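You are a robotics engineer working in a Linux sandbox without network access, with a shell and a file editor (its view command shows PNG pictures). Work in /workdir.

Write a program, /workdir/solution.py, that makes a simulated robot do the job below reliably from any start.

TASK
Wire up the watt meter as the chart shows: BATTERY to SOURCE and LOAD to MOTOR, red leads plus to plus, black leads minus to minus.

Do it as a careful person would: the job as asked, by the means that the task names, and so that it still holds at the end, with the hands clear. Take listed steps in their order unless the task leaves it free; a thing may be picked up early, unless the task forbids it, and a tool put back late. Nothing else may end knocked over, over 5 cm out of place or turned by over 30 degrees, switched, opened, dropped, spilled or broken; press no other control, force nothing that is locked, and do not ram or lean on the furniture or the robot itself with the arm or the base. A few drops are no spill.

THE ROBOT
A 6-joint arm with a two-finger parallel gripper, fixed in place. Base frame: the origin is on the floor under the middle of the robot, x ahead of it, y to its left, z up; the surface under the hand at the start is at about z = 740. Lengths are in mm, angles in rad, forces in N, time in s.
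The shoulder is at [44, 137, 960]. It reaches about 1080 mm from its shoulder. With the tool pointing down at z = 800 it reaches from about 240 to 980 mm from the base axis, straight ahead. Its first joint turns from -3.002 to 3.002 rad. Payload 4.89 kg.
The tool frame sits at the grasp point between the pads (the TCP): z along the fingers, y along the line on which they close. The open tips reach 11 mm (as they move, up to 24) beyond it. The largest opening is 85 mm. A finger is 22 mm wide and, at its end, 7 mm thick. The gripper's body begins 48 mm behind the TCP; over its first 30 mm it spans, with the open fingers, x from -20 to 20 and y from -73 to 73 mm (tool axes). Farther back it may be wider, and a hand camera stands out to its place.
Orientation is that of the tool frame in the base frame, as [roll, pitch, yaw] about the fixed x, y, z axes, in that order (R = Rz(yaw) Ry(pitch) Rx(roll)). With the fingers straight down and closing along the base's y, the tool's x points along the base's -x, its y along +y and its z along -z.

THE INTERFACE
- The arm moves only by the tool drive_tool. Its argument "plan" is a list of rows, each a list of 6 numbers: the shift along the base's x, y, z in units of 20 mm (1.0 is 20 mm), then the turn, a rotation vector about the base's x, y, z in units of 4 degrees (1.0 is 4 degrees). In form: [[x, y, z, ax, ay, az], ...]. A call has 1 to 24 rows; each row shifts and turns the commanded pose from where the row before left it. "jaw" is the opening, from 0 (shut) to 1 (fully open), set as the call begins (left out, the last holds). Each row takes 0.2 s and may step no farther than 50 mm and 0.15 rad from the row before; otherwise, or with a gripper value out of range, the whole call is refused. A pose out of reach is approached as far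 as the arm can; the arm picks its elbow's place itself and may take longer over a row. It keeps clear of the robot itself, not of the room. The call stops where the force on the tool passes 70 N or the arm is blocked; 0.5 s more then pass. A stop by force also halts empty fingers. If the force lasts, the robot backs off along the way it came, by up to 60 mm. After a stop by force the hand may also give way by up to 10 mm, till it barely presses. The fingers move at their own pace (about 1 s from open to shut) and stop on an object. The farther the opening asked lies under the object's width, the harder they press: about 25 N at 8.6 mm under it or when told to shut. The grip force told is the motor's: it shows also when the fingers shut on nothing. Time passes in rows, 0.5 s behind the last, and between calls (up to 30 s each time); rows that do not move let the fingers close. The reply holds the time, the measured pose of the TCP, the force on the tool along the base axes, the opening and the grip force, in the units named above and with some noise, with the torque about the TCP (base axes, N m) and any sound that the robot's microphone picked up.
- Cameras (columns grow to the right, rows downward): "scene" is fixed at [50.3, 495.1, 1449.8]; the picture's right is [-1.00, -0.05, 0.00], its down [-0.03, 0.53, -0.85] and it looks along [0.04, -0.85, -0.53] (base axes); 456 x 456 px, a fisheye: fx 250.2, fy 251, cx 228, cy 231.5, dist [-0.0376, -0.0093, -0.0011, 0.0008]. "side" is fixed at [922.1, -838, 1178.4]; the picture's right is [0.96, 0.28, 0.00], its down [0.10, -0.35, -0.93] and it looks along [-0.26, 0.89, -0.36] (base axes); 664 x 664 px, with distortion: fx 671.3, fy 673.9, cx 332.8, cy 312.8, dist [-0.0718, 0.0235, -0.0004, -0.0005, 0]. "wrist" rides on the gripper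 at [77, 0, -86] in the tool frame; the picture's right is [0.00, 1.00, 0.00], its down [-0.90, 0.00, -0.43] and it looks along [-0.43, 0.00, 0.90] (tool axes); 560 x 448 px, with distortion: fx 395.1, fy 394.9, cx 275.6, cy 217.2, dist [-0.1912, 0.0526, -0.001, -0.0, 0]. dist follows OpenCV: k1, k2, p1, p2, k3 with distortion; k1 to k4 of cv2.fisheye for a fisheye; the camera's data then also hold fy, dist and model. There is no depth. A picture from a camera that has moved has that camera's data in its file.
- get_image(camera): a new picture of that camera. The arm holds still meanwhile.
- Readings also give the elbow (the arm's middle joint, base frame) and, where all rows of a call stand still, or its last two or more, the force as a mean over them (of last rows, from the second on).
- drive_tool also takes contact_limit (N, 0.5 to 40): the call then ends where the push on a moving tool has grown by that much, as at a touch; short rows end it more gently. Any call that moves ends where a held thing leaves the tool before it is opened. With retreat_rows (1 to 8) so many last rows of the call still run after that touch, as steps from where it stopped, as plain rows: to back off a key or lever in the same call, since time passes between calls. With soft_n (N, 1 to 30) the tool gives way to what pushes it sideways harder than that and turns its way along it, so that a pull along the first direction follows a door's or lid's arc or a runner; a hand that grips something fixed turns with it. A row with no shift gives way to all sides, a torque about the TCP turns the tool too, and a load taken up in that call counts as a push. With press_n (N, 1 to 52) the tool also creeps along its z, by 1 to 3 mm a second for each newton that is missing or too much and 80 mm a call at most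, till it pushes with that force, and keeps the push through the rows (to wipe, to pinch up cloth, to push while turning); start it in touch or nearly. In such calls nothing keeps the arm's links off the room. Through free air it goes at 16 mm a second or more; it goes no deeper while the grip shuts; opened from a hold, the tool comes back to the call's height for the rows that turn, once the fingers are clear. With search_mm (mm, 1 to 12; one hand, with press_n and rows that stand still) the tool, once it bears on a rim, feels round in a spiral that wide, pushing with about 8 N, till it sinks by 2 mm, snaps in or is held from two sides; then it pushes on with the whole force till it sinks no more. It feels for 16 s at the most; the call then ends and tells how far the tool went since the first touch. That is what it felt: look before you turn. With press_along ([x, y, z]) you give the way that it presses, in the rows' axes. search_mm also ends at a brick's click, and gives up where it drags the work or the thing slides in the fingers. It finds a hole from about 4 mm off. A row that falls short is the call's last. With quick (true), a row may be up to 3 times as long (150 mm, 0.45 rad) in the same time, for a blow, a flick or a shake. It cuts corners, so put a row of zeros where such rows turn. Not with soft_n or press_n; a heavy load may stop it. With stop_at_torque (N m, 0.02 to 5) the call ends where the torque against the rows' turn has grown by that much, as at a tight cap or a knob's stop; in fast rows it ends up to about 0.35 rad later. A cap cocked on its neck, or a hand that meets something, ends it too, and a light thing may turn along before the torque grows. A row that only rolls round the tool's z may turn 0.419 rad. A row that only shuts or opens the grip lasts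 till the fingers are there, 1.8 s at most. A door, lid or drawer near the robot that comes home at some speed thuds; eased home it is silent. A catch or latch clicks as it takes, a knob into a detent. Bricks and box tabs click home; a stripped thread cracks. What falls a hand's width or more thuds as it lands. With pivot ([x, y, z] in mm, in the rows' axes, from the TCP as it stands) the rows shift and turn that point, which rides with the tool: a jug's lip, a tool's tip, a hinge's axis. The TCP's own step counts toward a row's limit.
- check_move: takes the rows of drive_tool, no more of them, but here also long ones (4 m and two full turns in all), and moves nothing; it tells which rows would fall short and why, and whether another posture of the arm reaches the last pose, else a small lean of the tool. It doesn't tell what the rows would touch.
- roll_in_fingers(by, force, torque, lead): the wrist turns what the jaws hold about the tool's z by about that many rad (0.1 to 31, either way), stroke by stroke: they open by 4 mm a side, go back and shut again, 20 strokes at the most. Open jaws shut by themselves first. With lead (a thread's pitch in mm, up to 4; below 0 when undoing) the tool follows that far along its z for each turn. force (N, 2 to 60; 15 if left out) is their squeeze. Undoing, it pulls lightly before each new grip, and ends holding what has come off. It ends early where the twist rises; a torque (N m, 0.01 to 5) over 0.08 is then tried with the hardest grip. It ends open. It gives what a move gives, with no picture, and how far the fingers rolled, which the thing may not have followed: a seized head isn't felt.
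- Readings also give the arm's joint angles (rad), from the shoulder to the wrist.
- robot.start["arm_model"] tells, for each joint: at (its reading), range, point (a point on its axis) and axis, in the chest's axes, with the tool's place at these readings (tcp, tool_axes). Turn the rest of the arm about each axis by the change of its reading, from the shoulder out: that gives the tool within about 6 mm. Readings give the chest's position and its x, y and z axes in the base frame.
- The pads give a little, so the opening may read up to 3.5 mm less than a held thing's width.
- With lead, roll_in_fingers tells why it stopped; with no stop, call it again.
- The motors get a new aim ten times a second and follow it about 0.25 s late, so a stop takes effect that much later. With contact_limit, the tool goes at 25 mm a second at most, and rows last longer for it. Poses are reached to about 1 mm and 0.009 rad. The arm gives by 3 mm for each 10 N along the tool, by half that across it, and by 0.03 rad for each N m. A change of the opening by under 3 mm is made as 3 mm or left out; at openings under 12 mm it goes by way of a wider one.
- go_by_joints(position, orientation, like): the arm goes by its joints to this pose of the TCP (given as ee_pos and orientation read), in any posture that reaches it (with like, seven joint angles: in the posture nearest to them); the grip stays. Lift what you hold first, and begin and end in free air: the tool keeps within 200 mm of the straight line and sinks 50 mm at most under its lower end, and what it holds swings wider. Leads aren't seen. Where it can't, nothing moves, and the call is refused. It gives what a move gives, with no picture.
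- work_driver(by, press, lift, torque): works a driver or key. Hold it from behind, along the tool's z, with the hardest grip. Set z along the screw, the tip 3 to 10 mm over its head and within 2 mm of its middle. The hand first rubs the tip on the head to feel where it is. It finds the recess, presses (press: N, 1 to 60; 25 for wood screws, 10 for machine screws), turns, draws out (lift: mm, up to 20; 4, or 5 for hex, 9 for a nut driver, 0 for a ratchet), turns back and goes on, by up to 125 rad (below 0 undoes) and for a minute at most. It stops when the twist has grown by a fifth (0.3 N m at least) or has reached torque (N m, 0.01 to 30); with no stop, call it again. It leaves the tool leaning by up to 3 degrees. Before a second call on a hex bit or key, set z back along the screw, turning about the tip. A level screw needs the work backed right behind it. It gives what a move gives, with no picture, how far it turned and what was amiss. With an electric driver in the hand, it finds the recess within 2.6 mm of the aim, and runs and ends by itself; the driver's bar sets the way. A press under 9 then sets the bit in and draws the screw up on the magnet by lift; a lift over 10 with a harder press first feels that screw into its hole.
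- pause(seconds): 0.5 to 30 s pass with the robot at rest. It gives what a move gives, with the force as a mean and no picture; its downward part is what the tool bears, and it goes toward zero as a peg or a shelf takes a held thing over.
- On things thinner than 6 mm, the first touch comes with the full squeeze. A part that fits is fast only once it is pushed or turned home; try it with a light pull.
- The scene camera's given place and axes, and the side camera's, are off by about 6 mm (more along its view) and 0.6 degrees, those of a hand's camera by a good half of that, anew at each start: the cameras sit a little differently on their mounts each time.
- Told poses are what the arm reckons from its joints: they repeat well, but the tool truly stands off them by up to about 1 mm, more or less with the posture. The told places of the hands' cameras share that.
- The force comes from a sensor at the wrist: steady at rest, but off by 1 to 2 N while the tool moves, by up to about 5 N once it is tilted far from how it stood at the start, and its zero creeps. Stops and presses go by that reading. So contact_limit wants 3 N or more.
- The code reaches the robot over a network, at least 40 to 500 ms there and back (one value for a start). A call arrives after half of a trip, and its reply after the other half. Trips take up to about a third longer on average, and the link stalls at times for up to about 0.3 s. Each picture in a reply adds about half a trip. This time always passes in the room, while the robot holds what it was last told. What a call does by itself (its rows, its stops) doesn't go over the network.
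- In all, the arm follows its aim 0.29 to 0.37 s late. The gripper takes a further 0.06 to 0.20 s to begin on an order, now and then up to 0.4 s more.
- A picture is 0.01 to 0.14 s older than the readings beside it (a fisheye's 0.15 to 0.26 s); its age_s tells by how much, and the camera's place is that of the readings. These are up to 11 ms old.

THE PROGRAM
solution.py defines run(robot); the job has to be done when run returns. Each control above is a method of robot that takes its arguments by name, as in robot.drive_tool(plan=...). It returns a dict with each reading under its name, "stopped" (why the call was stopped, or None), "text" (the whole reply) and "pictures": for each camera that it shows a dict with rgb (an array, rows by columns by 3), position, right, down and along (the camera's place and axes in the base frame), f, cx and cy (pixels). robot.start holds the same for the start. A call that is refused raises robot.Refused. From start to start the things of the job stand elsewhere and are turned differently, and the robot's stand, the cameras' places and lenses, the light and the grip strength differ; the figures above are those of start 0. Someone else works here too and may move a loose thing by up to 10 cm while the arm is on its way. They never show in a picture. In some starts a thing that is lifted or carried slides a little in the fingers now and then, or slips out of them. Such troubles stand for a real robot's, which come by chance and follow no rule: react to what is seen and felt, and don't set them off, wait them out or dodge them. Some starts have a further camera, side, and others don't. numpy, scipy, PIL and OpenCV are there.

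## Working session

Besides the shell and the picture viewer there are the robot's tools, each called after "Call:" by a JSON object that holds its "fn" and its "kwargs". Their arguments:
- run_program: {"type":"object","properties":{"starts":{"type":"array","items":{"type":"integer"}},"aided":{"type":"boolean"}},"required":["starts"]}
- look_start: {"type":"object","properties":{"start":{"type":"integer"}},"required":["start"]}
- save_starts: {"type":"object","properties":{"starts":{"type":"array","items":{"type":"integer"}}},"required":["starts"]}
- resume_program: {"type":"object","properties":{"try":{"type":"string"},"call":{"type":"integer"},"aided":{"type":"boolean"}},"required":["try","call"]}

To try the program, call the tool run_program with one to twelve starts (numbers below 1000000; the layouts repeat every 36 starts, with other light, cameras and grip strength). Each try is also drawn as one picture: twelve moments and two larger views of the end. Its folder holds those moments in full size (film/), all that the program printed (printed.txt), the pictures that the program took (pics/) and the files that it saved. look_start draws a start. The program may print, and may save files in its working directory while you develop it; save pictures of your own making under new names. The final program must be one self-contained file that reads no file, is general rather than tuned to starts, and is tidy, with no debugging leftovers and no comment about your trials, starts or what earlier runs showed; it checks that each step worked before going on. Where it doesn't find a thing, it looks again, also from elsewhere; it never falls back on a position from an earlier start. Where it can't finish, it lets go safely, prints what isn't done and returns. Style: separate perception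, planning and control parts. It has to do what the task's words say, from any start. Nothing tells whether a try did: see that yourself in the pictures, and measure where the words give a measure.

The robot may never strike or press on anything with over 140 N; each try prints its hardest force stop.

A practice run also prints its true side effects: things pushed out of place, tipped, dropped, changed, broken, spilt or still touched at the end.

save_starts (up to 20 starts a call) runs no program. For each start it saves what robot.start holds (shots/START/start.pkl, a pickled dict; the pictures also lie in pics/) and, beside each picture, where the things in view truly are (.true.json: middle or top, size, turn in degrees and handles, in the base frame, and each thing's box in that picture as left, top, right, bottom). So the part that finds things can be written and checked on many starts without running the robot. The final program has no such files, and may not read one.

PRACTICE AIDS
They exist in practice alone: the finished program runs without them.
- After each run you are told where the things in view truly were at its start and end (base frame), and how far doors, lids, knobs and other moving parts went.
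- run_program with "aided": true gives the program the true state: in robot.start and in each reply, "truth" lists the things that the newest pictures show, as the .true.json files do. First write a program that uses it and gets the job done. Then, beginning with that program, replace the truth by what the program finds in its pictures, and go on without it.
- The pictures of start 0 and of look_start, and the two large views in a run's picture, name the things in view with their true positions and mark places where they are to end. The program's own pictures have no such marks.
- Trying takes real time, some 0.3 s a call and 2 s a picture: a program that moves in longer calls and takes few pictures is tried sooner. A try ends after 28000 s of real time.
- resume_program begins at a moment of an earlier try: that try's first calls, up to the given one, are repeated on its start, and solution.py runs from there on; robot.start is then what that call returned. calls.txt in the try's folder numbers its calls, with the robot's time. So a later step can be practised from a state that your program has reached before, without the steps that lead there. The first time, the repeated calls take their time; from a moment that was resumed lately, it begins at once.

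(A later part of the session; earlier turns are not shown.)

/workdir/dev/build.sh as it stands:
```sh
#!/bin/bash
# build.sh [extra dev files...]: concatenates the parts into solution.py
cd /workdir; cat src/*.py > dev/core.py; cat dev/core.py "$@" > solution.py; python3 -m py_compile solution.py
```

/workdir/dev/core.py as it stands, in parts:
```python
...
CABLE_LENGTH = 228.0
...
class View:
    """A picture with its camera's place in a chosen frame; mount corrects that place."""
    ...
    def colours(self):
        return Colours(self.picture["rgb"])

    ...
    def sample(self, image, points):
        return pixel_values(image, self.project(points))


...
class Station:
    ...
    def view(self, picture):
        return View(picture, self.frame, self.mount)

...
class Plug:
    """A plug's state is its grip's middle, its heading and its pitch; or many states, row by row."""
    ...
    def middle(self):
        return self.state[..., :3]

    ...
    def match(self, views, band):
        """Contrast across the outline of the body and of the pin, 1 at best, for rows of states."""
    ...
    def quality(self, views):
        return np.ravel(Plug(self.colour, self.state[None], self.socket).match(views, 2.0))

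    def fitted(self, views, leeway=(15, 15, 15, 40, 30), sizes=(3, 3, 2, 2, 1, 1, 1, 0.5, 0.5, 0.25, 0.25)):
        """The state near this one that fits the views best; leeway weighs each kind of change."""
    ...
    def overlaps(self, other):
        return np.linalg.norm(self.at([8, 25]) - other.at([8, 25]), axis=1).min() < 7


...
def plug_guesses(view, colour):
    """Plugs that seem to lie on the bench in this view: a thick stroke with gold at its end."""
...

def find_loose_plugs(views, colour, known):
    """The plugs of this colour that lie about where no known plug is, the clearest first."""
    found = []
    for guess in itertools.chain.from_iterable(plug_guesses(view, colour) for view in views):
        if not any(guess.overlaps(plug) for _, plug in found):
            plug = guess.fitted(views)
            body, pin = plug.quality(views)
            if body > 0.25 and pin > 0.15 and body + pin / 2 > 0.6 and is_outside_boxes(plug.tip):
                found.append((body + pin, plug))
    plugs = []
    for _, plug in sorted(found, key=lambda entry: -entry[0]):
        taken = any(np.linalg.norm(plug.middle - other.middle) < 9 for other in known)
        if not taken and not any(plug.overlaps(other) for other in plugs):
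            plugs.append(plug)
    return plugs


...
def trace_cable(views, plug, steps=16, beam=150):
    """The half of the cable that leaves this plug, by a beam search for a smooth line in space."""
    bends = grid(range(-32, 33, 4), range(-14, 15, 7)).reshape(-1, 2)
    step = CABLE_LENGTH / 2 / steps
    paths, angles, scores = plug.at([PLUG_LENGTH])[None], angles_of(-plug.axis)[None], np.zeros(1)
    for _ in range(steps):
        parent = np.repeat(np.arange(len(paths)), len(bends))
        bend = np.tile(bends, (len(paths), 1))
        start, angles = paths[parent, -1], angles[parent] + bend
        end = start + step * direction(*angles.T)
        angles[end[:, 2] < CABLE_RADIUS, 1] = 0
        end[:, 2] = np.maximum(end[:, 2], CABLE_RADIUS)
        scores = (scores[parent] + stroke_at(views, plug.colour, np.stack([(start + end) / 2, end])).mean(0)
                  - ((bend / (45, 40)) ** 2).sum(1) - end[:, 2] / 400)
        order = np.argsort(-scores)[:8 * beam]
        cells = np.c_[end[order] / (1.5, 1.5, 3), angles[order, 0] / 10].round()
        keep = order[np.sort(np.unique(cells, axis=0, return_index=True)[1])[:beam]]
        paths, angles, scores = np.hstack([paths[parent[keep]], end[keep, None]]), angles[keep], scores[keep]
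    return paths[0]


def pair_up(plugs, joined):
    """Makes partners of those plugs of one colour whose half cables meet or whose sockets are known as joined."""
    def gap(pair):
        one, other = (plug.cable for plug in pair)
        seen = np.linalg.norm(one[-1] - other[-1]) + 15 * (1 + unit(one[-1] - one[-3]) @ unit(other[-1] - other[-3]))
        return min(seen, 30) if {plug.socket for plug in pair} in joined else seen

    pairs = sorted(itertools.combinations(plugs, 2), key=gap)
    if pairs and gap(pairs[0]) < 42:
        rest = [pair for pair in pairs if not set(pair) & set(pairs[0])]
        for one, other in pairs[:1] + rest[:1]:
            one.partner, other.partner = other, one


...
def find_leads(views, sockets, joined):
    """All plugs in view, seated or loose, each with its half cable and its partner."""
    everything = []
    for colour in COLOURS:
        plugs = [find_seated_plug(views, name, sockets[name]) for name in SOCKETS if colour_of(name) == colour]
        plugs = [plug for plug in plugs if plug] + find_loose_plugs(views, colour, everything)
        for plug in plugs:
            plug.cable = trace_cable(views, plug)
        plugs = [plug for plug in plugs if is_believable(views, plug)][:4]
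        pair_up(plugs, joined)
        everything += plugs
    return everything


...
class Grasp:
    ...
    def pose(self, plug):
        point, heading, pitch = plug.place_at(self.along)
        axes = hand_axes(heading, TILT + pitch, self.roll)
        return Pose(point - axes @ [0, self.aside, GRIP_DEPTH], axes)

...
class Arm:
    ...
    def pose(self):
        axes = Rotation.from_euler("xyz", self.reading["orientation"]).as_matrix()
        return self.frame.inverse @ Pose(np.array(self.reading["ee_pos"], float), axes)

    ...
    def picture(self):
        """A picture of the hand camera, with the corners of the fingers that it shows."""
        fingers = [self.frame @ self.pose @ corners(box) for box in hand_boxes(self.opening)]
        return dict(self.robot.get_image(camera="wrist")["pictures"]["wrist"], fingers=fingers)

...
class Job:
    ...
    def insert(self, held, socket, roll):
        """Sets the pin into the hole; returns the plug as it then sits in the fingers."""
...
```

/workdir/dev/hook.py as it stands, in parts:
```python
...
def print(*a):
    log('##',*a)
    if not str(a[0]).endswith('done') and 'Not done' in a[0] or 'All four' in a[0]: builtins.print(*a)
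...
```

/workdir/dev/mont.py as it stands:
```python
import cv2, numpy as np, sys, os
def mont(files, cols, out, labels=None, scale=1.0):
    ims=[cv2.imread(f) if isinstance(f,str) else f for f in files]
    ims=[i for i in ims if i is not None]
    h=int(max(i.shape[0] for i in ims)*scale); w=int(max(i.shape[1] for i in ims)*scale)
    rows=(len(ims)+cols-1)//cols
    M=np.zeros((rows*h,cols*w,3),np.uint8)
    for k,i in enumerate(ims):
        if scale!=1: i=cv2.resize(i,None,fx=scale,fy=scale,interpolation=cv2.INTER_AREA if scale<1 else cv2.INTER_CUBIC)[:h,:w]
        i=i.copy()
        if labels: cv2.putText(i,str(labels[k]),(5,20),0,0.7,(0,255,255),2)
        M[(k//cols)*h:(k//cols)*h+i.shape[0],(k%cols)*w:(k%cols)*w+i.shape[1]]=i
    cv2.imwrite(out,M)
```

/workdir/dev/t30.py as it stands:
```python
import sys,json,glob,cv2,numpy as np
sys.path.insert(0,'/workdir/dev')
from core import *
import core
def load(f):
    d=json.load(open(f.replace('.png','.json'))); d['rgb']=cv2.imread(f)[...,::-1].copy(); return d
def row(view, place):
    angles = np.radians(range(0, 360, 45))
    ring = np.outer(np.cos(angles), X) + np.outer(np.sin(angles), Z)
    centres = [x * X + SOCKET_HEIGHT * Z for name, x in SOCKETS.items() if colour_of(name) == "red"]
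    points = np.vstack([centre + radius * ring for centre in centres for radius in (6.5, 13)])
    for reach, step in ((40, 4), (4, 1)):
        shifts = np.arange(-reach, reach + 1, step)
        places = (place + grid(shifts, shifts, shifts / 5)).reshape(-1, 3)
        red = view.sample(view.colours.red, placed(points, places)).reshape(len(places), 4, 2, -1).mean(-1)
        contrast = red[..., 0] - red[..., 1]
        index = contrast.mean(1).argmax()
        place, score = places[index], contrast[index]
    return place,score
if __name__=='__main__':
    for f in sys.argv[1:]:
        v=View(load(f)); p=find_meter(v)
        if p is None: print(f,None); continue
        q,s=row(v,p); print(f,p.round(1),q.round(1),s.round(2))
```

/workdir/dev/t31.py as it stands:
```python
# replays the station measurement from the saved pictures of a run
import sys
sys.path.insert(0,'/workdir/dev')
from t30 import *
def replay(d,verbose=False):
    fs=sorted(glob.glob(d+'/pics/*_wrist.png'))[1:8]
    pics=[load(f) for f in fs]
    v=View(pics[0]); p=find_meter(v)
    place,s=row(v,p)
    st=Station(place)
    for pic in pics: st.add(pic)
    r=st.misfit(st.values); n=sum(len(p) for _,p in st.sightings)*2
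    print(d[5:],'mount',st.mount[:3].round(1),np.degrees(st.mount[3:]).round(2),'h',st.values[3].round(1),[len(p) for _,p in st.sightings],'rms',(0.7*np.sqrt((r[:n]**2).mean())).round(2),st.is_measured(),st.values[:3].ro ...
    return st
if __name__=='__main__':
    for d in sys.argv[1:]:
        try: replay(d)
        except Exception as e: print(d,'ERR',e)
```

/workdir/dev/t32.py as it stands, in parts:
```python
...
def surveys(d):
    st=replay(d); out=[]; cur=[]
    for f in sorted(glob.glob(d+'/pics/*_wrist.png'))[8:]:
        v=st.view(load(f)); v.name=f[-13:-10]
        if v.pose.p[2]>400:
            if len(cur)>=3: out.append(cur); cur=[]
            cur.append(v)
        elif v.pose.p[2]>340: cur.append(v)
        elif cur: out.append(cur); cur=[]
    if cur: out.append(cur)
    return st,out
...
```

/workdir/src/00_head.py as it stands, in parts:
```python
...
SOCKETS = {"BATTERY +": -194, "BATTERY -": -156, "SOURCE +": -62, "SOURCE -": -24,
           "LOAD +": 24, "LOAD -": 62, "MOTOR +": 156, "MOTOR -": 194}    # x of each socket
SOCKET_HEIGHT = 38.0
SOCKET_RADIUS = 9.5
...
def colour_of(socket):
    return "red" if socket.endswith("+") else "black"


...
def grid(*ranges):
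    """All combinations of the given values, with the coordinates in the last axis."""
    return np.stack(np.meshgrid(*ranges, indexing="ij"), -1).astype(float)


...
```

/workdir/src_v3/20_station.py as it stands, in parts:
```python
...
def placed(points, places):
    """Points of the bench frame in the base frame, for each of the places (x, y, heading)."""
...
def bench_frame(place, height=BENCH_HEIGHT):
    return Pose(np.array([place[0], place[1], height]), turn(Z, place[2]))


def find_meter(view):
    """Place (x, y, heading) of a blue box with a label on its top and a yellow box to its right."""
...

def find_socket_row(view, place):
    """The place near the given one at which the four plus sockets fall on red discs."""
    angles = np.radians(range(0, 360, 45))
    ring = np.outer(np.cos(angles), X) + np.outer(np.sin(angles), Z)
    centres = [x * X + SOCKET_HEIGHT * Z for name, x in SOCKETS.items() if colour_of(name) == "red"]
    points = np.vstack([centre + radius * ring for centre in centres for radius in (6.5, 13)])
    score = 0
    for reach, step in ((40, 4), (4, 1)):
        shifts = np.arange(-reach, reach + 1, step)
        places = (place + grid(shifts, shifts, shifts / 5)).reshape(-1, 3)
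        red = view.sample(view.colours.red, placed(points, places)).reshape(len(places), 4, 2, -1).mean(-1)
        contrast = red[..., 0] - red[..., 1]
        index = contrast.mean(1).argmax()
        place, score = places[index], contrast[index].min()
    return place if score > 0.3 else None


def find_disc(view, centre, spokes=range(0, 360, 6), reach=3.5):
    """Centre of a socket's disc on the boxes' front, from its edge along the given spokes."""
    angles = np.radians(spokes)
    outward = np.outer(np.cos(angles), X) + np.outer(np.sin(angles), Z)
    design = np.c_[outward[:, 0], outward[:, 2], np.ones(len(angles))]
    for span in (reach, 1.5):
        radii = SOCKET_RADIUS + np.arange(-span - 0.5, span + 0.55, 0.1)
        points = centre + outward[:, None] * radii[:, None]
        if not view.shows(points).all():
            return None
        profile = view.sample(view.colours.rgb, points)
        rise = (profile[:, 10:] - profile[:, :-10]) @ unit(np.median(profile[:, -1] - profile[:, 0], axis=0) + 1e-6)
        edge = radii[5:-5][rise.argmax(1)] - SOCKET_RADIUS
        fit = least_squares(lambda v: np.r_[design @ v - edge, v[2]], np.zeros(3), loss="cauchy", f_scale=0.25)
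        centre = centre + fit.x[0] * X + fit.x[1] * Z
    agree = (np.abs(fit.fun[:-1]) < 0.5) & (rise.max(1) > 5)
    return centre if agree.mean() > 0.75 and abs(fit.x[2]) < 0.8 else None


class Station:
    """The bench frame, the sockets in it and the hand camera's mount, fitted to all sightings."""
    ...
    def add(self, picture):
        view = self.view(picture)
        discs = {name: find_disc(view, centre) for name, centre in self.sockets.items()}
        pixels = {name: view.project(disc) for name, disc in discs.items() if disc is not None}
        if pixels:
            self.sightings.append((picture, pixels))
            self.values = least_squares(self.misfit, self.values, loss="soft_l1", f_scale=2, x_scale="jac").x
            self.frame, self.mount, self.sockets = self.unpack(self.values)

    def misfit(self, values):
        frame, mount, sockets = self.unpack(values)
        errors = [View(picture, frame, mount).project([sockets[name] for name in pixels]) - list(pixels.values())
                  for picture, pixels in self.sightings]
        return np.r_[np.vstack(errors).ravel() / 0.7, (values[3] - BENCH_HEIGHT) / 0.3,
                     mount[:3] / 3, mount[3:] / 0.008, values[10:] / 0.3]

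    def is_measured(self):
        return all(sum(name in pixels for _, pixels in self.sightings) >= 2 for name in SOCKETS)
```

View /workdir/view/a.png

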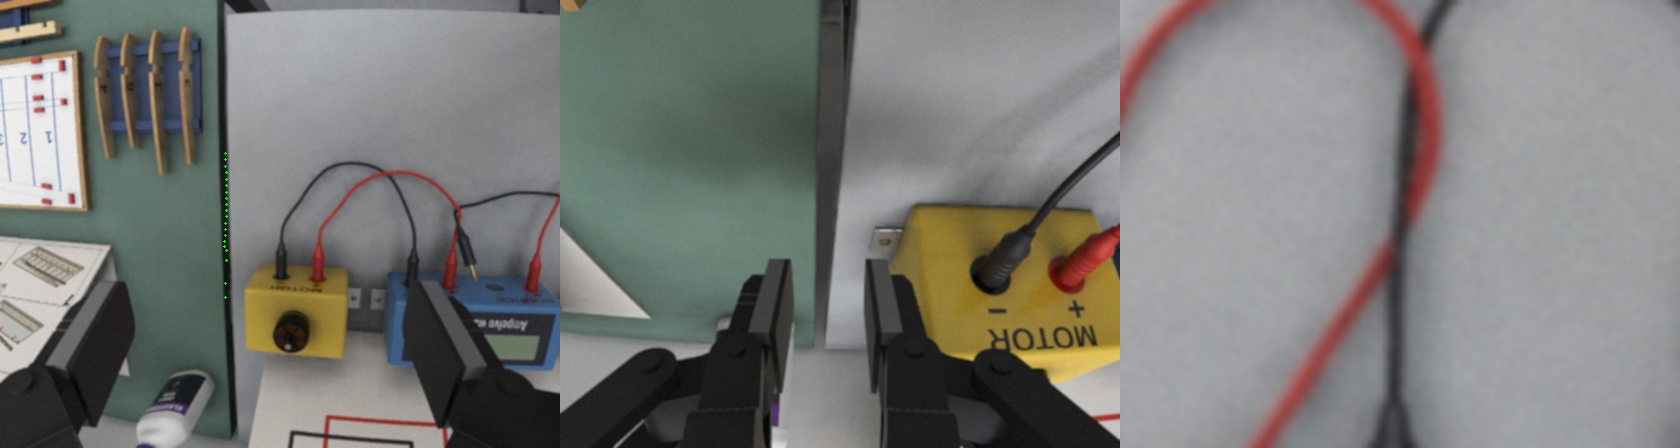

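```bash
cd /workdir && python3 - <<'E'
import sys; sys.path.insert(0,'dev')
from t32 import *
d='runs/029_start2036'
st=replay(d)
fs=sorted(glob.glob(d+'/pics/*_wrist.png'))[8:]
ims=[]
for f in fs:
    v=st.view(load(f))
    if v.pose.p[2]<300: print(f[-13:-10],v.pose.p,end='; ')
    if v.pose.p[2]<300 and 125<int(f[-13:-10])<200:
        im=v.picture['rgb'][60:340,130:430,::-1].copy(); cv2.putText(im,f[-13:-10],(4,16),0,0.5,(0,255,255),1); ims.append(im)
mont(ims,5,'view/a.png')
E
```

```text
029_start2036 mount [-2.1 -1.4 11.4] [-0.2  0.2 -0.3] h 740.0 [2, 5, 3, 4, 4, 4, 3] rms 0.2 True [870.8 -61.4 315. ]
028 [-150.5 -188.4  156.2]; 041 [ -60.8 -179.3  118.9]; 071 [-103.6 -147.2  154.4]; 084 [-193.3 -181.6  118.1]; 110 [  -6.6 -162.6  153.5]; 122 [-155.8 -178.9  118.7]; 146 [ -56.6 -129.4  162.8]; 158 [ -23.6 -181.   116.8]; 162 [ -23.  -179.7  118.7]; 167 [ -22.5 -176.8  123.5]; 172 [ -22.8 -177.6  123.6]; 190 [ -59.8 -140.9  156.2]; 201 [ -23.4 -180.2  118.4]; 225 [  14.8 -174.1  154.3]; 236 [ 155.9 -180.4  119.3]; 260 [ 217.2 -182.5  150.6]; 271 [  62.1 -180.8  117.7]; 295 [ 105.5 -153.7  151.8]; 306 [ 183.7 -179.1  118.6]; 347 [  96.4 -130.6  147.4]; 358 [  24.3 -180.8  118.2]; 
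```

View /workdir/view/a.png

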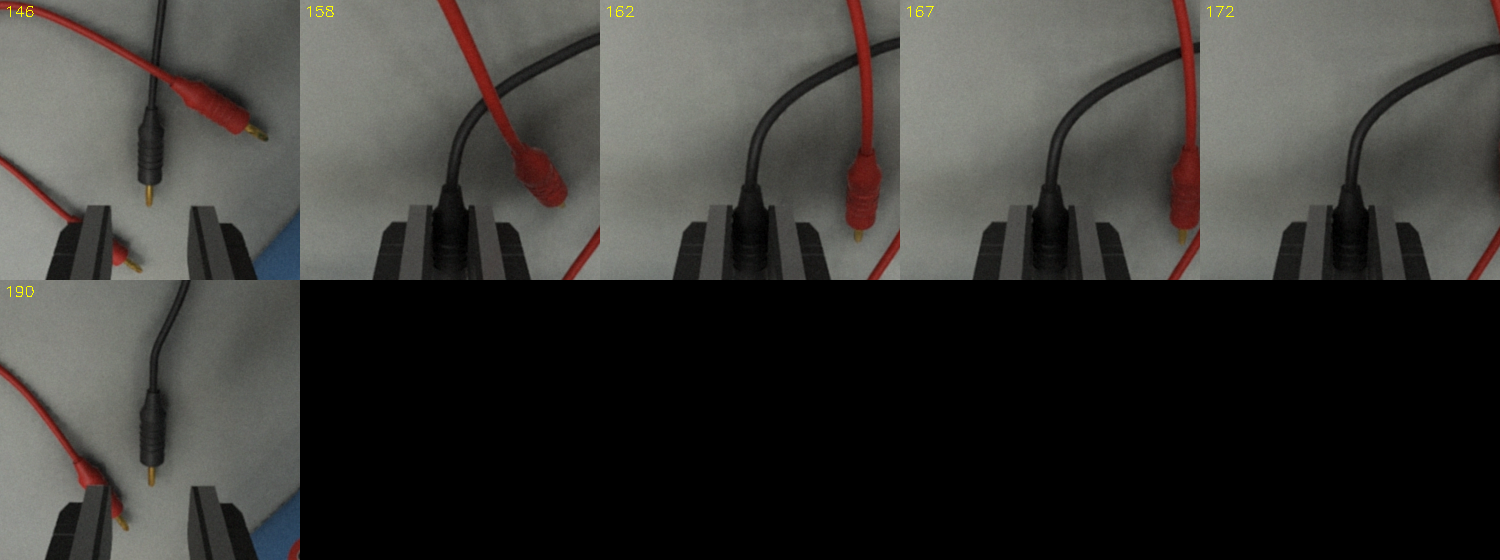

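```bash
cd /workdir && rm -rf src_v4 && cp -r src src_v4 && python3 - <<'E'
p='src/20_station.py'; s=open(p).read()
a=s.index('def find_socket_row'); b=s.index('    design = np.c_')
new='''def spokes(step):
    """Unit vectors all round, in the plane of the boxes' front."""
    angles = np.radians(range(0, 360, step))
    return np.outer(np.cos(angles), X) + np.outer(np.sin(angles), Z)


DISC_MARKS = np.multiply.outer(SOCKET_RADIUS + np.array([-3, -1, 1, 3.5]), spokes(45)).reshape(-1, 3)


def disc_contrast(view, colour, marks):
    """How much more of the colour lies at the marks inside a disc's edge than at those outside."""
    inside, outside = np.split(view.sample(view.colours[colour], marks), 2, axis=-1)
    return (inside - outside).mean(-1)


def spot_disc(view, colour, centre):
    """The spot near the centre that looks most like a socket's disc, and how much it does."""
    spots = centre + grid(range(-12, 13), [0], range(-12, 13)).reshape(-1, 3)
    contrast = disc_contrast(view, colour, spots[:, None] + DISC_MARKS)
    return spots[contrast.argmax()], contrast.max()


def find_socket_row(view, place):
    """The place near the given one at which the four plus sockets fall on red discs."""
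    centres = [x * X + SOCKET_HEIGHT * Z for name, x in SOCKETS.items() if colour_of(name) == "red"]
    for reach, step in ((40, 4), (4, 1)):
        shifts = np.arange(-reach, reach + 1, step)
        places = (place + grid(shifts, shifts, shifts / 5)).reshape(-1, 3)
        place = places[sum(disc_contrast(view, "red", placed(centre + DISC_MARKS, places))
                           for centre in centres).argmax()]
    facing = View(view.picture, bench_frame(place))
    return place if all(spot_disc(facing, "red", centre)[1] > 0.25 for centre in centres) else None


def find_disc(view, colour, centre):
    """Centre of a socket's disc on the boxes' front, from its edge."""
    centre, _ = spot_disc(view, colour, centre)
    outward = spokes(6)
'''
s=s[:a]+new+s[b:]
s=s.replace("np.ones(len(angles))]\n    for span in (reach, 1.5):","np.ones(len(outward))]\n    for span in (3, 1.5):")
s=s.replace("discs = {name: find_disc(view, centre) for","discs = {name: find_disc(view, colour_of(name), centre) for")
s=s.replace("mount[:3] / 3, mount[3:] / 0.008","mount[:3] / (3, 3, 6), mount[3:] / 0.008")
open(p,'w').write(s)
E
dev/build.sh; cat > dev/t34.py <<'E'
# station measurement from saved pictures, with an added mount error
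import sys,time
sys.path.insert(0,'/workdir/dev')
from t30 import *
np.set_printoptions(suppress=True,precision=2,linewidth=200)
def shaken(pic,m):
    P=View(pic,mount=m).pose; return dict(pic,position=P.p,right=P.R[:,0],down=P.R[:,1],along=P.R[:,2])
def measure(pics):
    v=View(pics[0]); p=find_meter(v)
    if p is None: return 'no meter'
    place=find_socket_row(v,p)
    if place is None: return 'no row'
    f=View(pics[0],bench_frame(place))
    c=min(spot_disc(f,'red',x*X+38*Z)[1] for n,x in SOCKETS.items() if n[-1]=='+')
    st=Station(place); st.c=c
    for pic in pics: st.add(pic)
    return st
rng=np.random.default_rng(int(sys.argv[1]))
for d in sys.argv[2:]:
    pics=[load(f) for f in sorted(glob.glob(d+'/pics/*_wrist.png'))[1:8]]
    t=time.process_time(); st=measure(pics); t=time.process_time()-t
    if isinstance(st,str): print(d,st); continue
    r=st.misfit(st.values); n=sum(len(p) for _,p in st.sightings)*2
    out=f"{d[5:]} c {st.c:.2f} {st.mount[:3].round(1)} {[len(p) for _,p in st.sightings]} max {0.7*np.abs(r[:n]).max():.1f} {st.is_measured()} {t:.1f}s |"
    for k in range(2):
        target=np.r_[rng.choice([-1,1],3)*(7,7,18)*rng.uniform(0.6,1,3),rng.normal(0,0.012,3)]
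        s2=measure([shaken(p,st.mount-target) for p in pics])
        if isinstance(s2,str): out+=' '+s2; continue
        e=max(np.linalg.norm(s2.frame@s2.sockets[k]-st.frame@st.sockets[k]) for k in SOCKETS)
        out+=f" c {s2.c:.2f} n{sum(len(p) for _,p in s2.sightings)} {'ok' if s2.is_measured() else 'UNMEASURED'} err {e:.2f};"
    print(out,flush=True)
E
(python3 dev/t34.py 1 runs/029_* runs/019_* > /tmp/a.txt &  python3 dev/t34.py 2 runs/028_* runs/027_* > /tmp/b.txt; wait); cat /tmp/a.txt /tmp/b.txt
```

```text
029_start2028 c 0.57 [-2.4  0.2 -0.6] [2, 6, 3, 4, 4, 4, 4] max 0.5 True 1.5s | c 0.56 n29 ok err 0.05; c 0.56 n26 ok err 0.05;
029_start2029 c 0.56 [-0.2  1.7 -1.9] [2, 6, 3, 4, 4, 4, 4] max 0.3 True 1.8s | c 0.55 n28 ok err 0.10; c 0.54 n24 ok err 0.10;
029_start2030 c 0.53 [-1.8  1.7 -3.3] [4, 7, 3, 4, 4, 4, 4] max 0.4 True 1.3s | c 0.50 n28 ok err 0.05; c 0.52 n30 ok err 0.05;
029_start2031 c 0.58 [ 2.1 -0.8  2. ] [6, 3, 4, 4, 4, 4] max 0.4 True 1.2s | c 0.56 n24 ok err 0.06; c 0.56 n26 ok err 0.04;
029_start2032 c 0.53 [-0.4  2.2 -2.8] [4, 6, 3, 4, 4, 4, 4] max 0.2 True 1.5s | c 0.53 n26 ok err 0.10; c 0.52 n27 ok err 0.02;
029_start2033 c 0.52 [ -0.5   1.4 -12.5] [3, 1, 4] max 0.3 False 0.8s | c 0.49 n7 UNMEASURED err 5.69; c 0.52 n5 UNMEASURED err 11.90;
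029_start2034 c 0.58 [ 1.6 -0.4  4.1] [4, 7, 3, 4, 4, 4, 4] max 0.3 True 1.4s | c 0.57 n24 ok err 0.07; c 0.56 n28 ok err 0.07;
029_start2035 c 0.58 [-2.5  0.9  3.3] [2, 6, 3, 4, 4, 4, 4] max 0.4 True 1.4s | c 0.57 n27 ok err 0.05; c 0.57 n28 ok err 0.07;
029_start2036 c 0.53 [-2.3 -1.4 11.4] [2, 5, 3, 4, 4, 4, 3] max 0.3 True 1.6s | c 0.54 n22 ok err 0.09; c 0.48 n24 ok err 0.04;
029_start2037 c 0.55 [ 0.5 -1.6  3.5] [5, 6, 3, 4, 4, 5, 4] max 0.3 True 1.4s | c 0.50 n33 ok err 0.09; c 0.55 n30 ok err 0.08;
029_start2038 c 0.53 [-1.1  1.8 -2.8] [3, 6, 3, 4, 4, 4, 4] max 0.3 True 1.5s | c 0.56 n29 ok err 0.12; c 0.56 n27 ok err 0.08;
029_start2039 c 0.42 [3.4 0.  2.4] [1, 6, 3, 4, 4, 4, 4] max 0.3 True 1.6s | c 0.44 n24 ok err 0.08; c 0.37 n25 ok err 0.06;
019_start1001 c 0.61 [-1.7 -2.9 -2.3] [4, 6, 3, 4, 4, 4, 4] max 0.4 True 1.3s | c 0.60 n11 UNMEASURED err 0.40; c 0.57 n28 ok err 0.05;
019_start1002 c 0.51 [ 0.2 -1.3  8.9] [1, 6, 3, 4, 4, 4, 3] max 0.5 True 1.6s | c 0.51 n26 ok err 0.05; c 0.50 n25 ok err 0.08;
019_start1003 c 0.49 [-2.2 -5.2  3.8] [1, 6, 3, 4, 4, 4, 4] max 0.4 True 1.7s | c 0.50 n26 ok err 0.08; c 0.45 n26 ok err 0.10;
019_start1004 c 0.59 [-0.1 -1.8 -1.4] [2, 6, 3, 4, 4, 4, 4] max 0.2 True 1.3s | c 0.55 n28 ok err 0.05; c 0.57 n29 ok err 0.13;
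019_start1005 c 0.58 [-1.3  0.4 -4.9] [5, 6, 3, 4, 4, 4, 4] max 0.3 True 1.3s | c 0.55 n26 ok err 0.11; c 0.56 n30 ok err 0.09;
019_start1006 c 0.57 [ 5.7 -1.4 -5.6] [2, 6, 3, 4, 4, 4, 4] max 0.3 True 1.4s | c 0.53 n29 ok err 0.04; c 0.53 n28 ok err 0.07;
019_start1007 c 0.57 [ 3.5 -0.8  2.8] [1, 6, 3, 4, 4, 4, 4] max 0.4 True 1.4s | c 0.54 n26 ok err 0.05; c 0.50 n27 ok err 0.11;
019_start1008 c 0.58 [ 0.2 -0.3  1.1] [3, 7, 3, 4, 4, 4, 4] max 0.3 True 1.5s | c 0.53 n29 ok err 0.06; c 0.57 n30 ok err 0.08;
019_start1009 c 0.39 [-0.1  0.2 -5.7] [4, 3, 4, 4, 4, 4] max 0.3 True 1.3s | c 0.44 n25 ok err 0.05; c 0.36 n25 ok err 0.07;
019_start1010 c 0.51 [0.8 1.2 5.6] [1, 5, 3, 4, 4, 4, 4] max 0.4 True 1.6s | c 0.46 n24 ok err 0.06; c 0.47 n26 ok err 0.05;
019_start139 c 0.54 [-1.2  1.4  2.5] [2, 7, 3, 4, 4, 5, 4] max 0.4 True 1.5s | c 0.47 n31 ok err 0.09; c 0.52 n24 ok err 0.07;
019_start142 c 0.52 [ 0.3 -0.9 -3.3] [3, 6, 3, 4, 4, 4, 4] max 0.3 True 1.4s | c 0.52 n28 ok err 0.06; c 0.48 n31 ok err 0.05;
028_start2016 c 0.57 [0.  1.2 5.3] [2, 6, 3, 4, 4, 4, 4] max 0.2 True 1.5s | c 0.54 n29 ok err 0.13; c 0.55 n28 ok err 0.06;
028_start2017 c 0.39 [1.9 1.8 4.5] [6, 3, 4, 4, 4, 4] max 0.3 True 1.2s | c 0.40 n25 ok err 0.06; c 0.42 n26 ok err 0.11;
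028_start2018 c 0.60 [ 4.2 -0.1 -0.5] [3, 7, 3, 4, 4, 4, 4] max 0.3 True 1.4s | c 0.56 n30 ok err 0.04; c 0.59 n29 ok err 0.08;
028_start2019 c 0.51 [-3.2 -0.5  0.3] [3, 6, 3, 4, 4, 4, 4] max 0.3 True 1.3s | c 0.54 n26 ok err 0.08; c 0.53 n27 ok err 0.14;
028_start2020 c 0.61 [0.8 1.  2.7] [3, 6, 3, 4, 4, 4, 4] max 0.3 True 1.6s | c 0.61 n34 ok err 0.08; c 0.58 n30 ok err 0.07;
028_start2021 c 0.50 [-3.4 -0.6 -4.4] [1, 6, 3, 5, 4, 4, 4] max 0.2 True 1.4s | c 0.55 n27 ok err 0.04; c 0.54 n27 ok err 0.10;
028_start2022 c 0.58 [ 0.1  1.6 -2.1] [6, 6, 3, 4, 4, 4, 4] max 0.5 True 1.4s | c 0.57 n30 ok err 0.05; c 0.54 n32 ok err 0.05;
028_start2023 c 0.58 [ 0.9 -1.1  3.1] [1, 7, 3, 4, 4, 4, 4] max 0.5 True 1.5s | c 0.57 n26 ok err 0.06; c 0.57 n26 ok err 0.07;
028_start2024 c 0.53 [ 1.5 -0.   5.3] [6, 3, 4, 4, 4, 4] max 0.3 True 1.2s | c 0.47 n28 ok err 0.03; c 0.47 n27 ok err 0.04;
028_start2025 c 0.61 [ 0.5 -2.5 -1.3] [6, 6, 3, 4, 4, 4, 4] max 0.4 True 1.4s | c 0.60 n31 ok err 0.06; c 0.58 n29 ok err 0.03;
028_start2026 c 0.53 [0.7 0.2 0.7] [1, 6, 3, 4, 4, 4, 4] max 0.2 True 1.4s | c 0.51 n26 ok err 0.11; c 0.53 n26 ok err 0.07;
028_start2027 c 0.59 [1.3 2.4 0. ] [4, 7, 3, 4, 4, 4, 4] max 0.4 True 1.5s | c 0.53 n34 ok err 0.05; c 0.60 n32 ok err 0.09;
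027_start109 c 0.49 [-2.4  0.2 -6.2] [2, 6, 3, 4, 4, 4, 4] max 0.3 True 1.3s | c 0.53 n26 ok err 0.05; c 0.52 n24 ok err 0.06;
027_start110 c 0.58 [ 0.3 -1.5  2. ] [3, 7, 3, 4, 4, 5, 4] max 0.3 True 1.5s | c 0.56 n27 ok err 0.07; c 0.51 n32 ok err 0.13;
027_start111 c 0.57 [-0.  -3.1 -8.7] [4, 6, 3, 4, 4, 5, 4] max 0.5 True 1.7s | c 0.57 n30 ok err 0.04; c 0.55 n29 ok err 0.08;
027_start112 c 0.59 [-2.6  0.8 -3.5] [2, 6, 3, 4, 4, 4, 4] max 0.3 True 1.4s | c 0.57 n25 ok err 0.04; c 0.56 n28 ok err 0.07;
027_start113 c 0.61 [ 1.  -0.2  5.5] [5, 7, 3, 4, 4, 4, 4] max 0.4 True 1.4s | c 0.54 n29 ok err 0.06; c 0.55 n30 ok err 0.07;
027_start114 c 0.53 [ 2.2 -1.1  6.2] [1, 6, 3, 4, 4, 4, 4] max 0.3 True 1.4s | c 0.50 n27 ok err 0.06; c 0.45 n27 ok err 0.10;
027_start115 c 0.46 [-0.4  2.3 -1.2] [5, 3, 4, 4, 4, 4] max 0.3 True 1.2s | c 0.43 n22 ok err 0.05; c 0.44 n22 ok err 0.09;
027_start116 c 0.57 [-2.8  1.2  6.1] [3, 6, 3, 4, 4, 4, 3] max 0.5 True 1.6s | c 0.56 n26 ok err 0.07; c 0.55 n28 ok err 0.04;
027_start117 c 0.40 [ 0.3  0.5 -1.7] [6, 3, 4, 4, 4, 4] max 0.3 True 1.4s | c 0.45 n23 ok err 0.07; c 0.37 n25 ok err 0.06;
027_start252 c 0.44 [ 1.2  4.2 -1. ] [1, 6, 3, 4, 4, 4, 4] max 0.3 True 1.6s | c 0.47 n25 ok err 0.10; c 0.38 n9 UNMEASURED err 0.35;
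027_start288 c 0.55 [ 2.4 -2.  -2.3] [2, 7, 3, 4, 4, 5, 4] max 0.5 True 1.4s | c 0.54 n28 ok err 0.09; c 0.54 n27 ok err 0.07;
027_start324 c 0.56 [-4.3  1.6 -0.8] [3, 6, 3, 4, 4, 4, 4] max 0.4 True 1.5s | c 0.50 n31 ok err 0.07; c 0.59 n29 ok err 0.08;
```

```bash
cd /workdir && sed -i 's/abs(fit.x\[2\]) < 0.8 else None/abs(fit.x[2]) < 1.3 else None/; s/centre)\[1\] > 0.25 for centre/centre)[1] > 0.2 for centre/' src/20_station.py && dev/build.sh && (python3 dev/t34.py 1 runs/029_* runs/019_* > /tmp/a.txt &  python3 dev/t34.py 2 runs/028_* runs/027_* > /tmp/b.txt; wait); cat /tmp/a.txt /tmp/b.txt | grep -c "ok err.*ok err"; cat /tmp/a.txt /tmp/b.txt | grep -v "ok err 0\.[01].*ok err 0\.[01]"; ls runs | sed 's/_start.*//' | uniq -c | tr '\n' ' '; ls runs/*/s[0-9]*.pkl | wc -l; df -h . | tail -1; ls dev
```

```text
47
029_start2033 c 0.52 [ -0.5   1.4 -12.5] [3, 1, 4] max 0.3 False 0.8s | c 0.49 n7 UNMEASURED err 5.69; c 0.52 n5 UNMEASURED err 11.90;
      1 003       1 004      12 005       1 006       4 007       1 008      12 009       1 010       4 011       1 012       1 013       6 014      12 015       8 016       8 017      12 018      12 019       8 021       1 022       1 023       1 024       1 025       6 026      12 027      12 028      12 029 1070
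/dev/vda        252G  7.3G   74G   9% /
blk.py
build.sh
cache
core.py
crossed.py
ev.py
geo.py
head.py
hook.py
inject.py
inject2.py
kin.py
lat.py
lay.py
mkcache.py
mkresume.py
mont.py
moved.py
resume.py
scramble.py
snap.py
t1.py
t10.py
t11.py
t12.py
t13.py
t14.py
t15.py
t16.py
t17.py
t18.py
t19.py
t2.py
t20.py
t21.py
t22.py
t23.py
t24.py
t25.py
t26.py
t27.py
t28.py
t3.py
t30.py
t31.py
t32.py
t33.py
t34.py
t4.py
t5.py
t6.py
t7.py
t8.py
t9.py
vals.py
x1.py
x2.py
```

```bash
cd /workdir && cp dev/core.py dev/core_old.py && python3 - <<'E'
p='src/30_plugs.py'; s=open(p).read()
a=s.index('def find_loose_plugs'); b=s.index('        if not any(guess.overlaps(plug) for _, plug in found):')
new='''def at_true_height(guess, view, views):
    """A plug may hang in another lead: of its places on one view's line of sight, the one that all views bear out."""
    rises, ray = np.arange(0, 60, 3), view.pose.p - guess.middle
    states = guess.state + np.outer(rises / ray[2], np.r_[ray, 0, 0])
    body, pin = Plug(guess.colour, states).match(views, 2.5)
    return Plug(guess.colour, states[np.argmax(body + pin - rises / 200)])


def find_loose_plugs(views, colour, known):
    """The plugs of this colour that lie about where no known plug is, the clearest first."""
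    found = []
    for guess in (at_true_height(guess, view, views) for view in views for guess in plug_guesses(view, colour)):
'''
s=s[:a]+new+s[b:]
open(p,'w').write(s)
p='src/35_cables.py'; s=open(p).read()
s=s.replace('''        plugs = [plug for plug in plugs if plug] + find_loose_plugs(views, colour, everything)
''','''        plugs = [plug for plug in plugs if plug]
        plugs += find_loose_plugs(views, colour, everything + plugs)
''')
s=s.replace('''        rest = [pair for pair in pairs if not set(pair) & set(pairs[0])]
''','''        rest = [(one, other) for one, other in pairs if not {one, other} & set(pairs[0])
                and np.linalg.norm(one.cable[0] - other.cable[0]) < CABLE_LENGTH]
''')
s=s.replace("bends = grid(range(-32, 33, 4), range(-14, 15, 7)).reshape(-1, 2)","bends = grid([-56, -44, *range(-32, 33, 4), 44, 56], range(-14, 15, 7)).reshape(-1, 2)")
open(p,'w').write(s)
E
dev/build.sh; python3 dev/t32.py runs/029_start2039 -220 120 6,7,8 | cut -c1-520
```

```text
029_start2039 mount [ 3.3 -0.   2.4] [-0.1 -0.2  0.1] h 740.0 [6, 3, 4, 4, 4, 4] rms 0.13 True [799.1   8.1 315. ]
6 240 3 [('r', 'B+', True), ('r', 'S+', True), ('r', 'M+', True), ('r', array([ 16.3, -31.7,   6.2, -10.1,  -1.9]), True), ('b', 'B-', True), ('b', 'L-', True), ('b', 'M-', True), ('b', array([ -0.6, -54.8,  10.5,  23.1,  -8.1]), True)]
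7 273 6 [('r', 'B+', True), ('r', 'S+', True), ('r', 'L+', True), ('r', 'M+', True), ('b', 'B-', False), ('b', 'L-', True), ('b', 'M-', True)]
8 286 3 [('r', 'B+', True), ('r', 'S+', True), ('r', 'L+', True), ('r', 'M+', True), ('b', 'B-', True), ('b', 'L-', True), ('b', 'M-', True), ('b', array([ 13.2, -41.2,  44.8,  20.8,  20.6]), True)]
```

View /workdir/view/a.png

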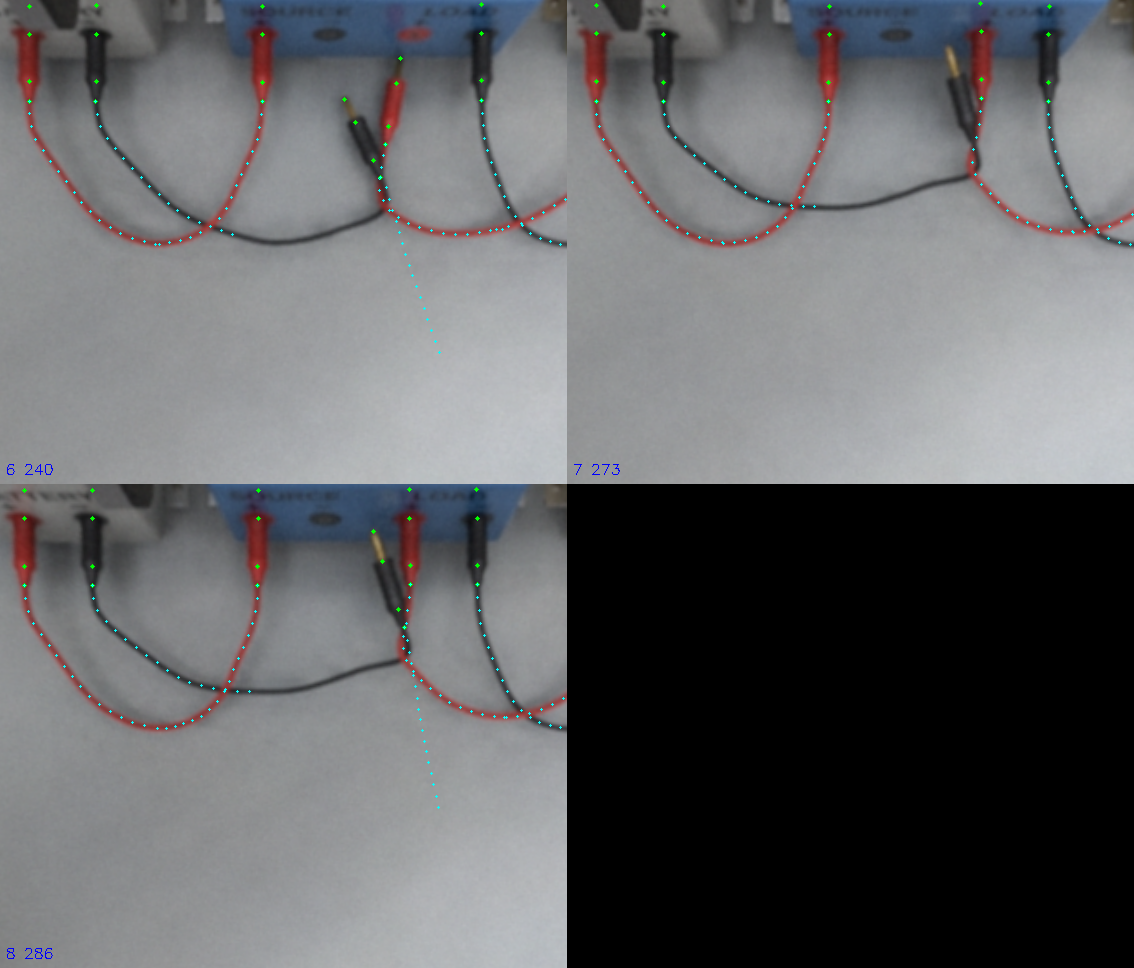

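```bash
cd /workdir && python3 - <<'E'
import sys; sys.path.insert(0,'dev')
from t32 import *
st,S=surveys('runs/029_start2039')
print([len(V) for V in S])
T=Plug('black',np.array([13.2,-41.2,44.8,20.8,20.6]))
for V in S[7:]:
  for W in (V[:3],V):
    print('--',len(W),T.fitted(W).state,T.fitted(W).quality(W).round(2).tolist())
    for v in W:
        for g in plug_guesses(v,'black'):
            if abs(g.middle[0]-13)<40:
                h=at_true_height(g,v,W); f=h.fitted(W); print('  ',v.pose.p,g.state,h.state,f.state,f.quality(W).round(2).tolist())
E
```

```text
029_start2039 mount [ 3.3 -0.   2.4] [-0.1 -0.2  0.1] h 740.0 [6, 3, 4, 4, 4, 4] rms 0.13 True [799.1   8.1 315. ]
[3, 3, 3, 3, 3, 3, 3, 6, 3, 6, 3, 6]
-- 3 [ 13.  -40.7  43.5  21.4  22.5] [0.66, 0.68]
   [  85.4 -154.4  416.5] [  3. -25.   6.  20.   0.] [ 12.  -39.2  51.   20.    0. ] [ 13.1 -40.7  43.5  21.2  21.9] [0.66, 0.68]
   [  85.4 -154.4  416.5] [  6. -34.   6.  20.   0.] [ 14.7 -47.2  51.   20.    0. ] [ 13.  -40.9  44.   21.2  21.9] [0.67, 0.67]
   [ -48.3 -154.5  417.1] [ 18. -28.   6.  12.   0.] [ 11.7 -40.   45.   12.    0. ] [ 12.9 -40.8  43.8  20.8  21.2] [0.67, 0.67]
   [-184.3 -155.3  417.3] [ 33. -28.   6.  12.   0.] [ 12.4 -40.1  45.   12.    0. ] [ 13.  -40.7  43.5  20.8  21.2] [0.66, 0.68]
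-- 6 [ 13.1 -41.   43.8  22.1  22.5] [0.39, 0.52]
   [  85.4 -154.4  416.5] [  3. -25.   6.  20.   0.] [ 12.  -39.2  51.   20.    0. ] [ 13.  -41.2  44.2  21.2  20.6] [0.39, 0.52]
   [  85.4 -154.4  416.5] [  6. -34.   6.  20.   0.] [ 14.7 -47.2  51.   20.    0. ] [ 13.  -41.2  44.2  21.2  20.6] [0.39, 0.52]
   [ -48.3 -154.5  417.1] [ 18. -28.   6.  12.   0.] [ 11.2 -40.9  48.   12.    0. ] [ 13.  -41.   44.2  21.4  20.6] [0.39, 0.51]
   [-184.3 -155.3  417.3] [ 33. -28.   6.  12.   0.] [  9.2 -41.9  51.   12.    0. ] [ 13.1 -41.1  44.   21.4  21.2] [0.39, 0.52]
   [ -45.2 -290.   356.7] [18. -7.  6. 12.  0.] [  9.9 -43.3  51.   12.    0. ] [ 13.  -41.1  44.2  21.4  20.6] [0.39, 0.52]
-- 3 [ 13.2 -41.2  44.5  20.8  21.2] [0.67, 0.7]
   [ 130.6 -153.3  416.6] [  0. -28.   6.  20.   0.] [ 13.4 -40.8  48.   20.    0. ] [ 13.2 -41.1  44.8  20.6  20.6] [0.67, 0.7]
   [ 130.6 -153.3  416.6] [ -3. -19.   6.  28.   0.] [  0.9 -22.9  18.   28.    0. ] [  2.8 -28.1  19.5  24.9  -5. ] [0.2, 0.22]
   [  -3.4 -154.9  417.5] [ 15. -31.   6.  20.   0.] [ 13.  -44.5  51.   20.    0. ] [ 13.4 -41.2  44.5  20.6  20. ] [0.66, 0.71]
   [  -3.4 -154.9  417.5] [ 12. -22.   6.  20.   0.] [ 10.5 -34.6  45.   20.    0. ] [ 13.5 -41.2  44.5  21.2  20.6] [0.65, 0.71]
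   [-138.3 -154.3  417.7] [ 27. -28.   6.  12.   0.] [ 12.5 -39.   42.   12.    0. ] [ 13.3 -41.2  45.   20.8  19.4] [0.66, 0.7]
   [-138.3 -154.3  417.7] [ 30. -37.   6.  12.   0.] [ 12.8 -49.   48.   12.    0. ] [ 13.2 -41.2  44.8  20.8  20.6] [0.66, 0.7]
-- 3 [ 13.2 -41.2  44.5  20.8  21.2] [0.67, 0.7]
   [ 130.6 -153.3  416.6] [  0. -28.   6.  20.   0.] [ 13.4 -40.8  48.   20.    0. ] [ 13.2 -41.1  44.8  20.6  20.6] [0.67, 0.7]
   [ 130.6 -153.3  416.6] [ -3. -19.   6.  28.   0.] [  0.9 -22.9  18.   28.    0. ] [  2.8 -28.1  19.5  24.9  -5. ] [0.2, 0.22]
   [  -3.4 -154.9  417.5] [ 15. -31.   6.  20.   0.] [ 13.  -44.5  51.   20.    0. ] [ 13.4 -41.2  44.5  20.6  20. ] [0.66, 0.71]
   [  -3.4 -154.9  417.5] [ 12. -22.   6.  20.   0.] [ 10.5 -34.6  45.   20.    0. ] [ 13.5 -41.2  44.5  21.2  20.6] [0.65, 0.71]
   [-138.3 -154.3  417.7] [ 27. -28.   6.  12.   0.] [ 12.5 -39.   42.   12.    0. ] [ 13.3 -41.2  45.   20.8  19.4] [0.66, 0.7]
   [-138.3 -154.3  417.7] [ 30. -37.   6.  12.   0.] [ 12.8 -49.   48.   12.    0. ] [ 13.2 -41.2  44.8  20.8  20.6] [0.66, 0.7]
-- 3 [ 13.  -40.7  43.8  20.8  20.6] [0.68, 0.69]
   [  86.9 -155.7  417.2] [  3. -25.   6.  20.   0.] [ 12.2 -39.3  51.   20.    0. ] [ 12.9 -40.6  43.8  20.6  20.6] [0.68, 0.69]
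   [ -48.6 -153.4  417.3] [ 18. -28.   6.  12.   0.] [ 11.7 -39.9  45.   12.    0. ] [ 12.9 -40.7  44.   20.8  21.2] [0.69, 0.68]
   [-184.1 -155.1  417.2] [ 33. -28.   6.  12.   0.] [ 12.4 -40.1  45.   12.    0. ] [ 13.1 -40.7  43.8  20.8  20.6] [0.68, 0.69]
-- 6 [ 13.3 -40.6  43.5  21.4  21.9] [0.42, 0.46]
   [  86.9 -155.7  417.2] [  3. -25.   6.  20.   0.] [ 12.2 -39.3  51.   20.    0. ] [ 13.1 -41.1  44.2  20.6  19.4] [0.42, 0.47]
   [ -48.6 -153.4  417.3] [ 18. -28.   6.  12.   0.] [ 11.2 -40.8  48.   12.    0. ] [ 13.1 -41.2  44.2  20.1  18.8] [0.42, 0.47]
   [-184.1 -155.1  417.2] [ 33. -28.   6.  12.   0.] [ 10.8 -41.   48.   12.    0. ] [ 13.1 -41.   44.   20.8  20. ] [0.42, 0.47]
   [ -43.7 -289.1  357.7] [18. -7.  6. 12.  0.] [ 10.1 -43.1  51.   12.    0. ] [ 13.  -40.9  44.   20.1  19.4] [0.42, 0.46]
-- 3 [ 13.1 -41.   44.   20.8  21.2] [0.66, 0.66]
   [ 130.5 -153.9  417.4] [  0. -28.   6.  20.   0.] [ 13.3 -40.9  48.   20.    0. ] [ 13.1 -40.9  44.2  20.6  20.6] [0.67, 0.66]
   [ 130.5 -153.9  417.4] [ -3. -19.   6.  28.   0.] [  0.9 -22.9  18.   28.    0. ] [  2.1 -26.3  20.   26.1 -11.2] [0.17, 0.21]
   [  -3.4 -155.4  417.3] [ 15. -31.   6.  20.   0.] [ 13.  -44.6  51.   20.    0. ] [ 13.3 -41.   44.2  21.2  21.2] [0.65, 0.66]
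   [  -3.4 -155.4  417.3] [ 12. -22.   6.  20.   0.] [ 10.5 -34.6  45.   20.    0. ] [ 13.1 -40.9  44.2  20.6  20.6] [0.67, 0.65]
   [-138.7 -154.4  417.1] [ 27. -28.   6.  12.   0.] [ 12.5 -39.1  42.   12.    0. ] [ 13.2 -41.   44.   20.8  20.6] [0.66, 0.66]
-- 3 [ 13.1 -41.   44.   20.8  21.2] [0.66, 0.66]
   [ 130.5 -153.9  417.4] [  0. -28.   6.  20.   0.] [ 13.3 -40.9  48.   20.    0. ] [ 13.1 -40.9  44.2  20.6  20.6] [0.67, 0.66]
   [ 130.5 -153.9  417.4] [ -3. -19.   6.  28.   0.] [  0.9 -22.9  18.   28.    0. ] [  2.1 -26.3  20.   26.1 -11.2] [0.17, 0.21]
   [  -3.4 -155.4  417.3] [ 15. -31.   6.  20.   0.] [ 13.  -44.6  51.   20.    0. ] [ 13.3 -41.   44.2  21.2  21.2] [0.65, 0.66]
   [  -3.4 -155.4  417.3] [ 12. -22.   6.  20.   0.] [ 10.5 -34.6  45.   20.    0. ] [ 13.1 -40.9  44.2  20.6  20.6] [0.67, 0.65]
   [-138.7 -154.4  417.1] [ 27. -28.   6.  12.   0.] [ 12.5 -39.1  42.   12.    0. ] [ 13.2 -41.   44.   20.8  20.6] [0.66, 0.66]
-- 3 [ 12.9 -40.5  44.3  20.8  21.2] [0.66, 0.64]
   [-228.1 -155.   417.9] [ 39. -31.   6.   4.   0.] [  5.9 -46.3  57.    4.    0. ] [ 13.1 -40.8  44.2  20.9  21.2] [0.65, 0.66]
   [-228.1 -155.   417.9] [ 36. -22.   6.   4.   0.] [ 12.9 -33.6  42.    4.    0. ] [ 12.9 -40.6  44.   20.9  21.2] [0.65, 0.65]
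   [ -94.1 -154.5  416.9] [ 24. -31.   6.  12.   0.] [ 11.1 -44.5  51.   12.    0. ] [ 13.  -40.5  44.   20.8  20.6] [0.65, 0.65]
   [ -94.1 -154.5  416.9] [ 21. -22.   6.  12.   0.] [ 10.1 -34.6  45.   12.    0. ] [ 13.2 -40.8  44.   21.4  21.9] [0.64, 0.67]
   [  40.9 -154.6  417. ] [  9. -28.   6.  20.   0.] [ 12.7 -42.8  54.   20.    0. ] [ 13.  -40.6  44.   21.2  21.9] [0.65, 0.65]
-- 6 [ 13.  -40.7  44.   20.8  20.6] [0.53, 0.55]
   [-228.1 -155.   417.9] [ 39. -31.   6.   4.   0.] [  5.9 -46.3  57.    4.    0. ] [ 12.8 -41.1  44.8  19.6  18.1] [0.52, 0.55]
   [-228.1 -155.   417.9] [ 36. -22.   6.   4.   0.] [ 12.9 -33.6  42.    4.    0. ] [ 12.9 -40.9  44.2  20.2  19.4] [0.53, 0.56]
   [ -94.1 -154.5  416.9] [ 24. -31.   6.  12.   0.] [ 11.1 -44.5  51.   12.    0. ] [ 13.1 -40.8  44.2  20.8  20. ] [0.53, 0.55]
   [ -94.1 -154.5  416.9] [ 21. -22.   6.  12.   0.] [ 10.1 -34.6  45.   12.    0. ] [ 12.9 -40.9  44.2  20.8  20.6] [0.53, 0.55]
   [  40.9 -154.6  417. ] [  9. -28.   6.  20.   0.] [ 12.7 -42.8  54.   20.    0. ] [ 13.1 -40.8  44.   21.2  21.2] [0.53, 0.56]
   [  70.9 -288.3  357.5] [  6. -10.   6.  20.   0.] [ 14.3 -45.6  51.   20.    0. ] [ 13.1 -40.8  44.   20.6  20. ] [0.53, 0.56]
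   [ -89.1 -289.6  357.6] [24. -7.  6. 12.  0.] [  9.5 -43.2  51.   12.    0. ] [ 12.9 -40.9  44.5  20.1  18.8] [0.53, 0.55]
```

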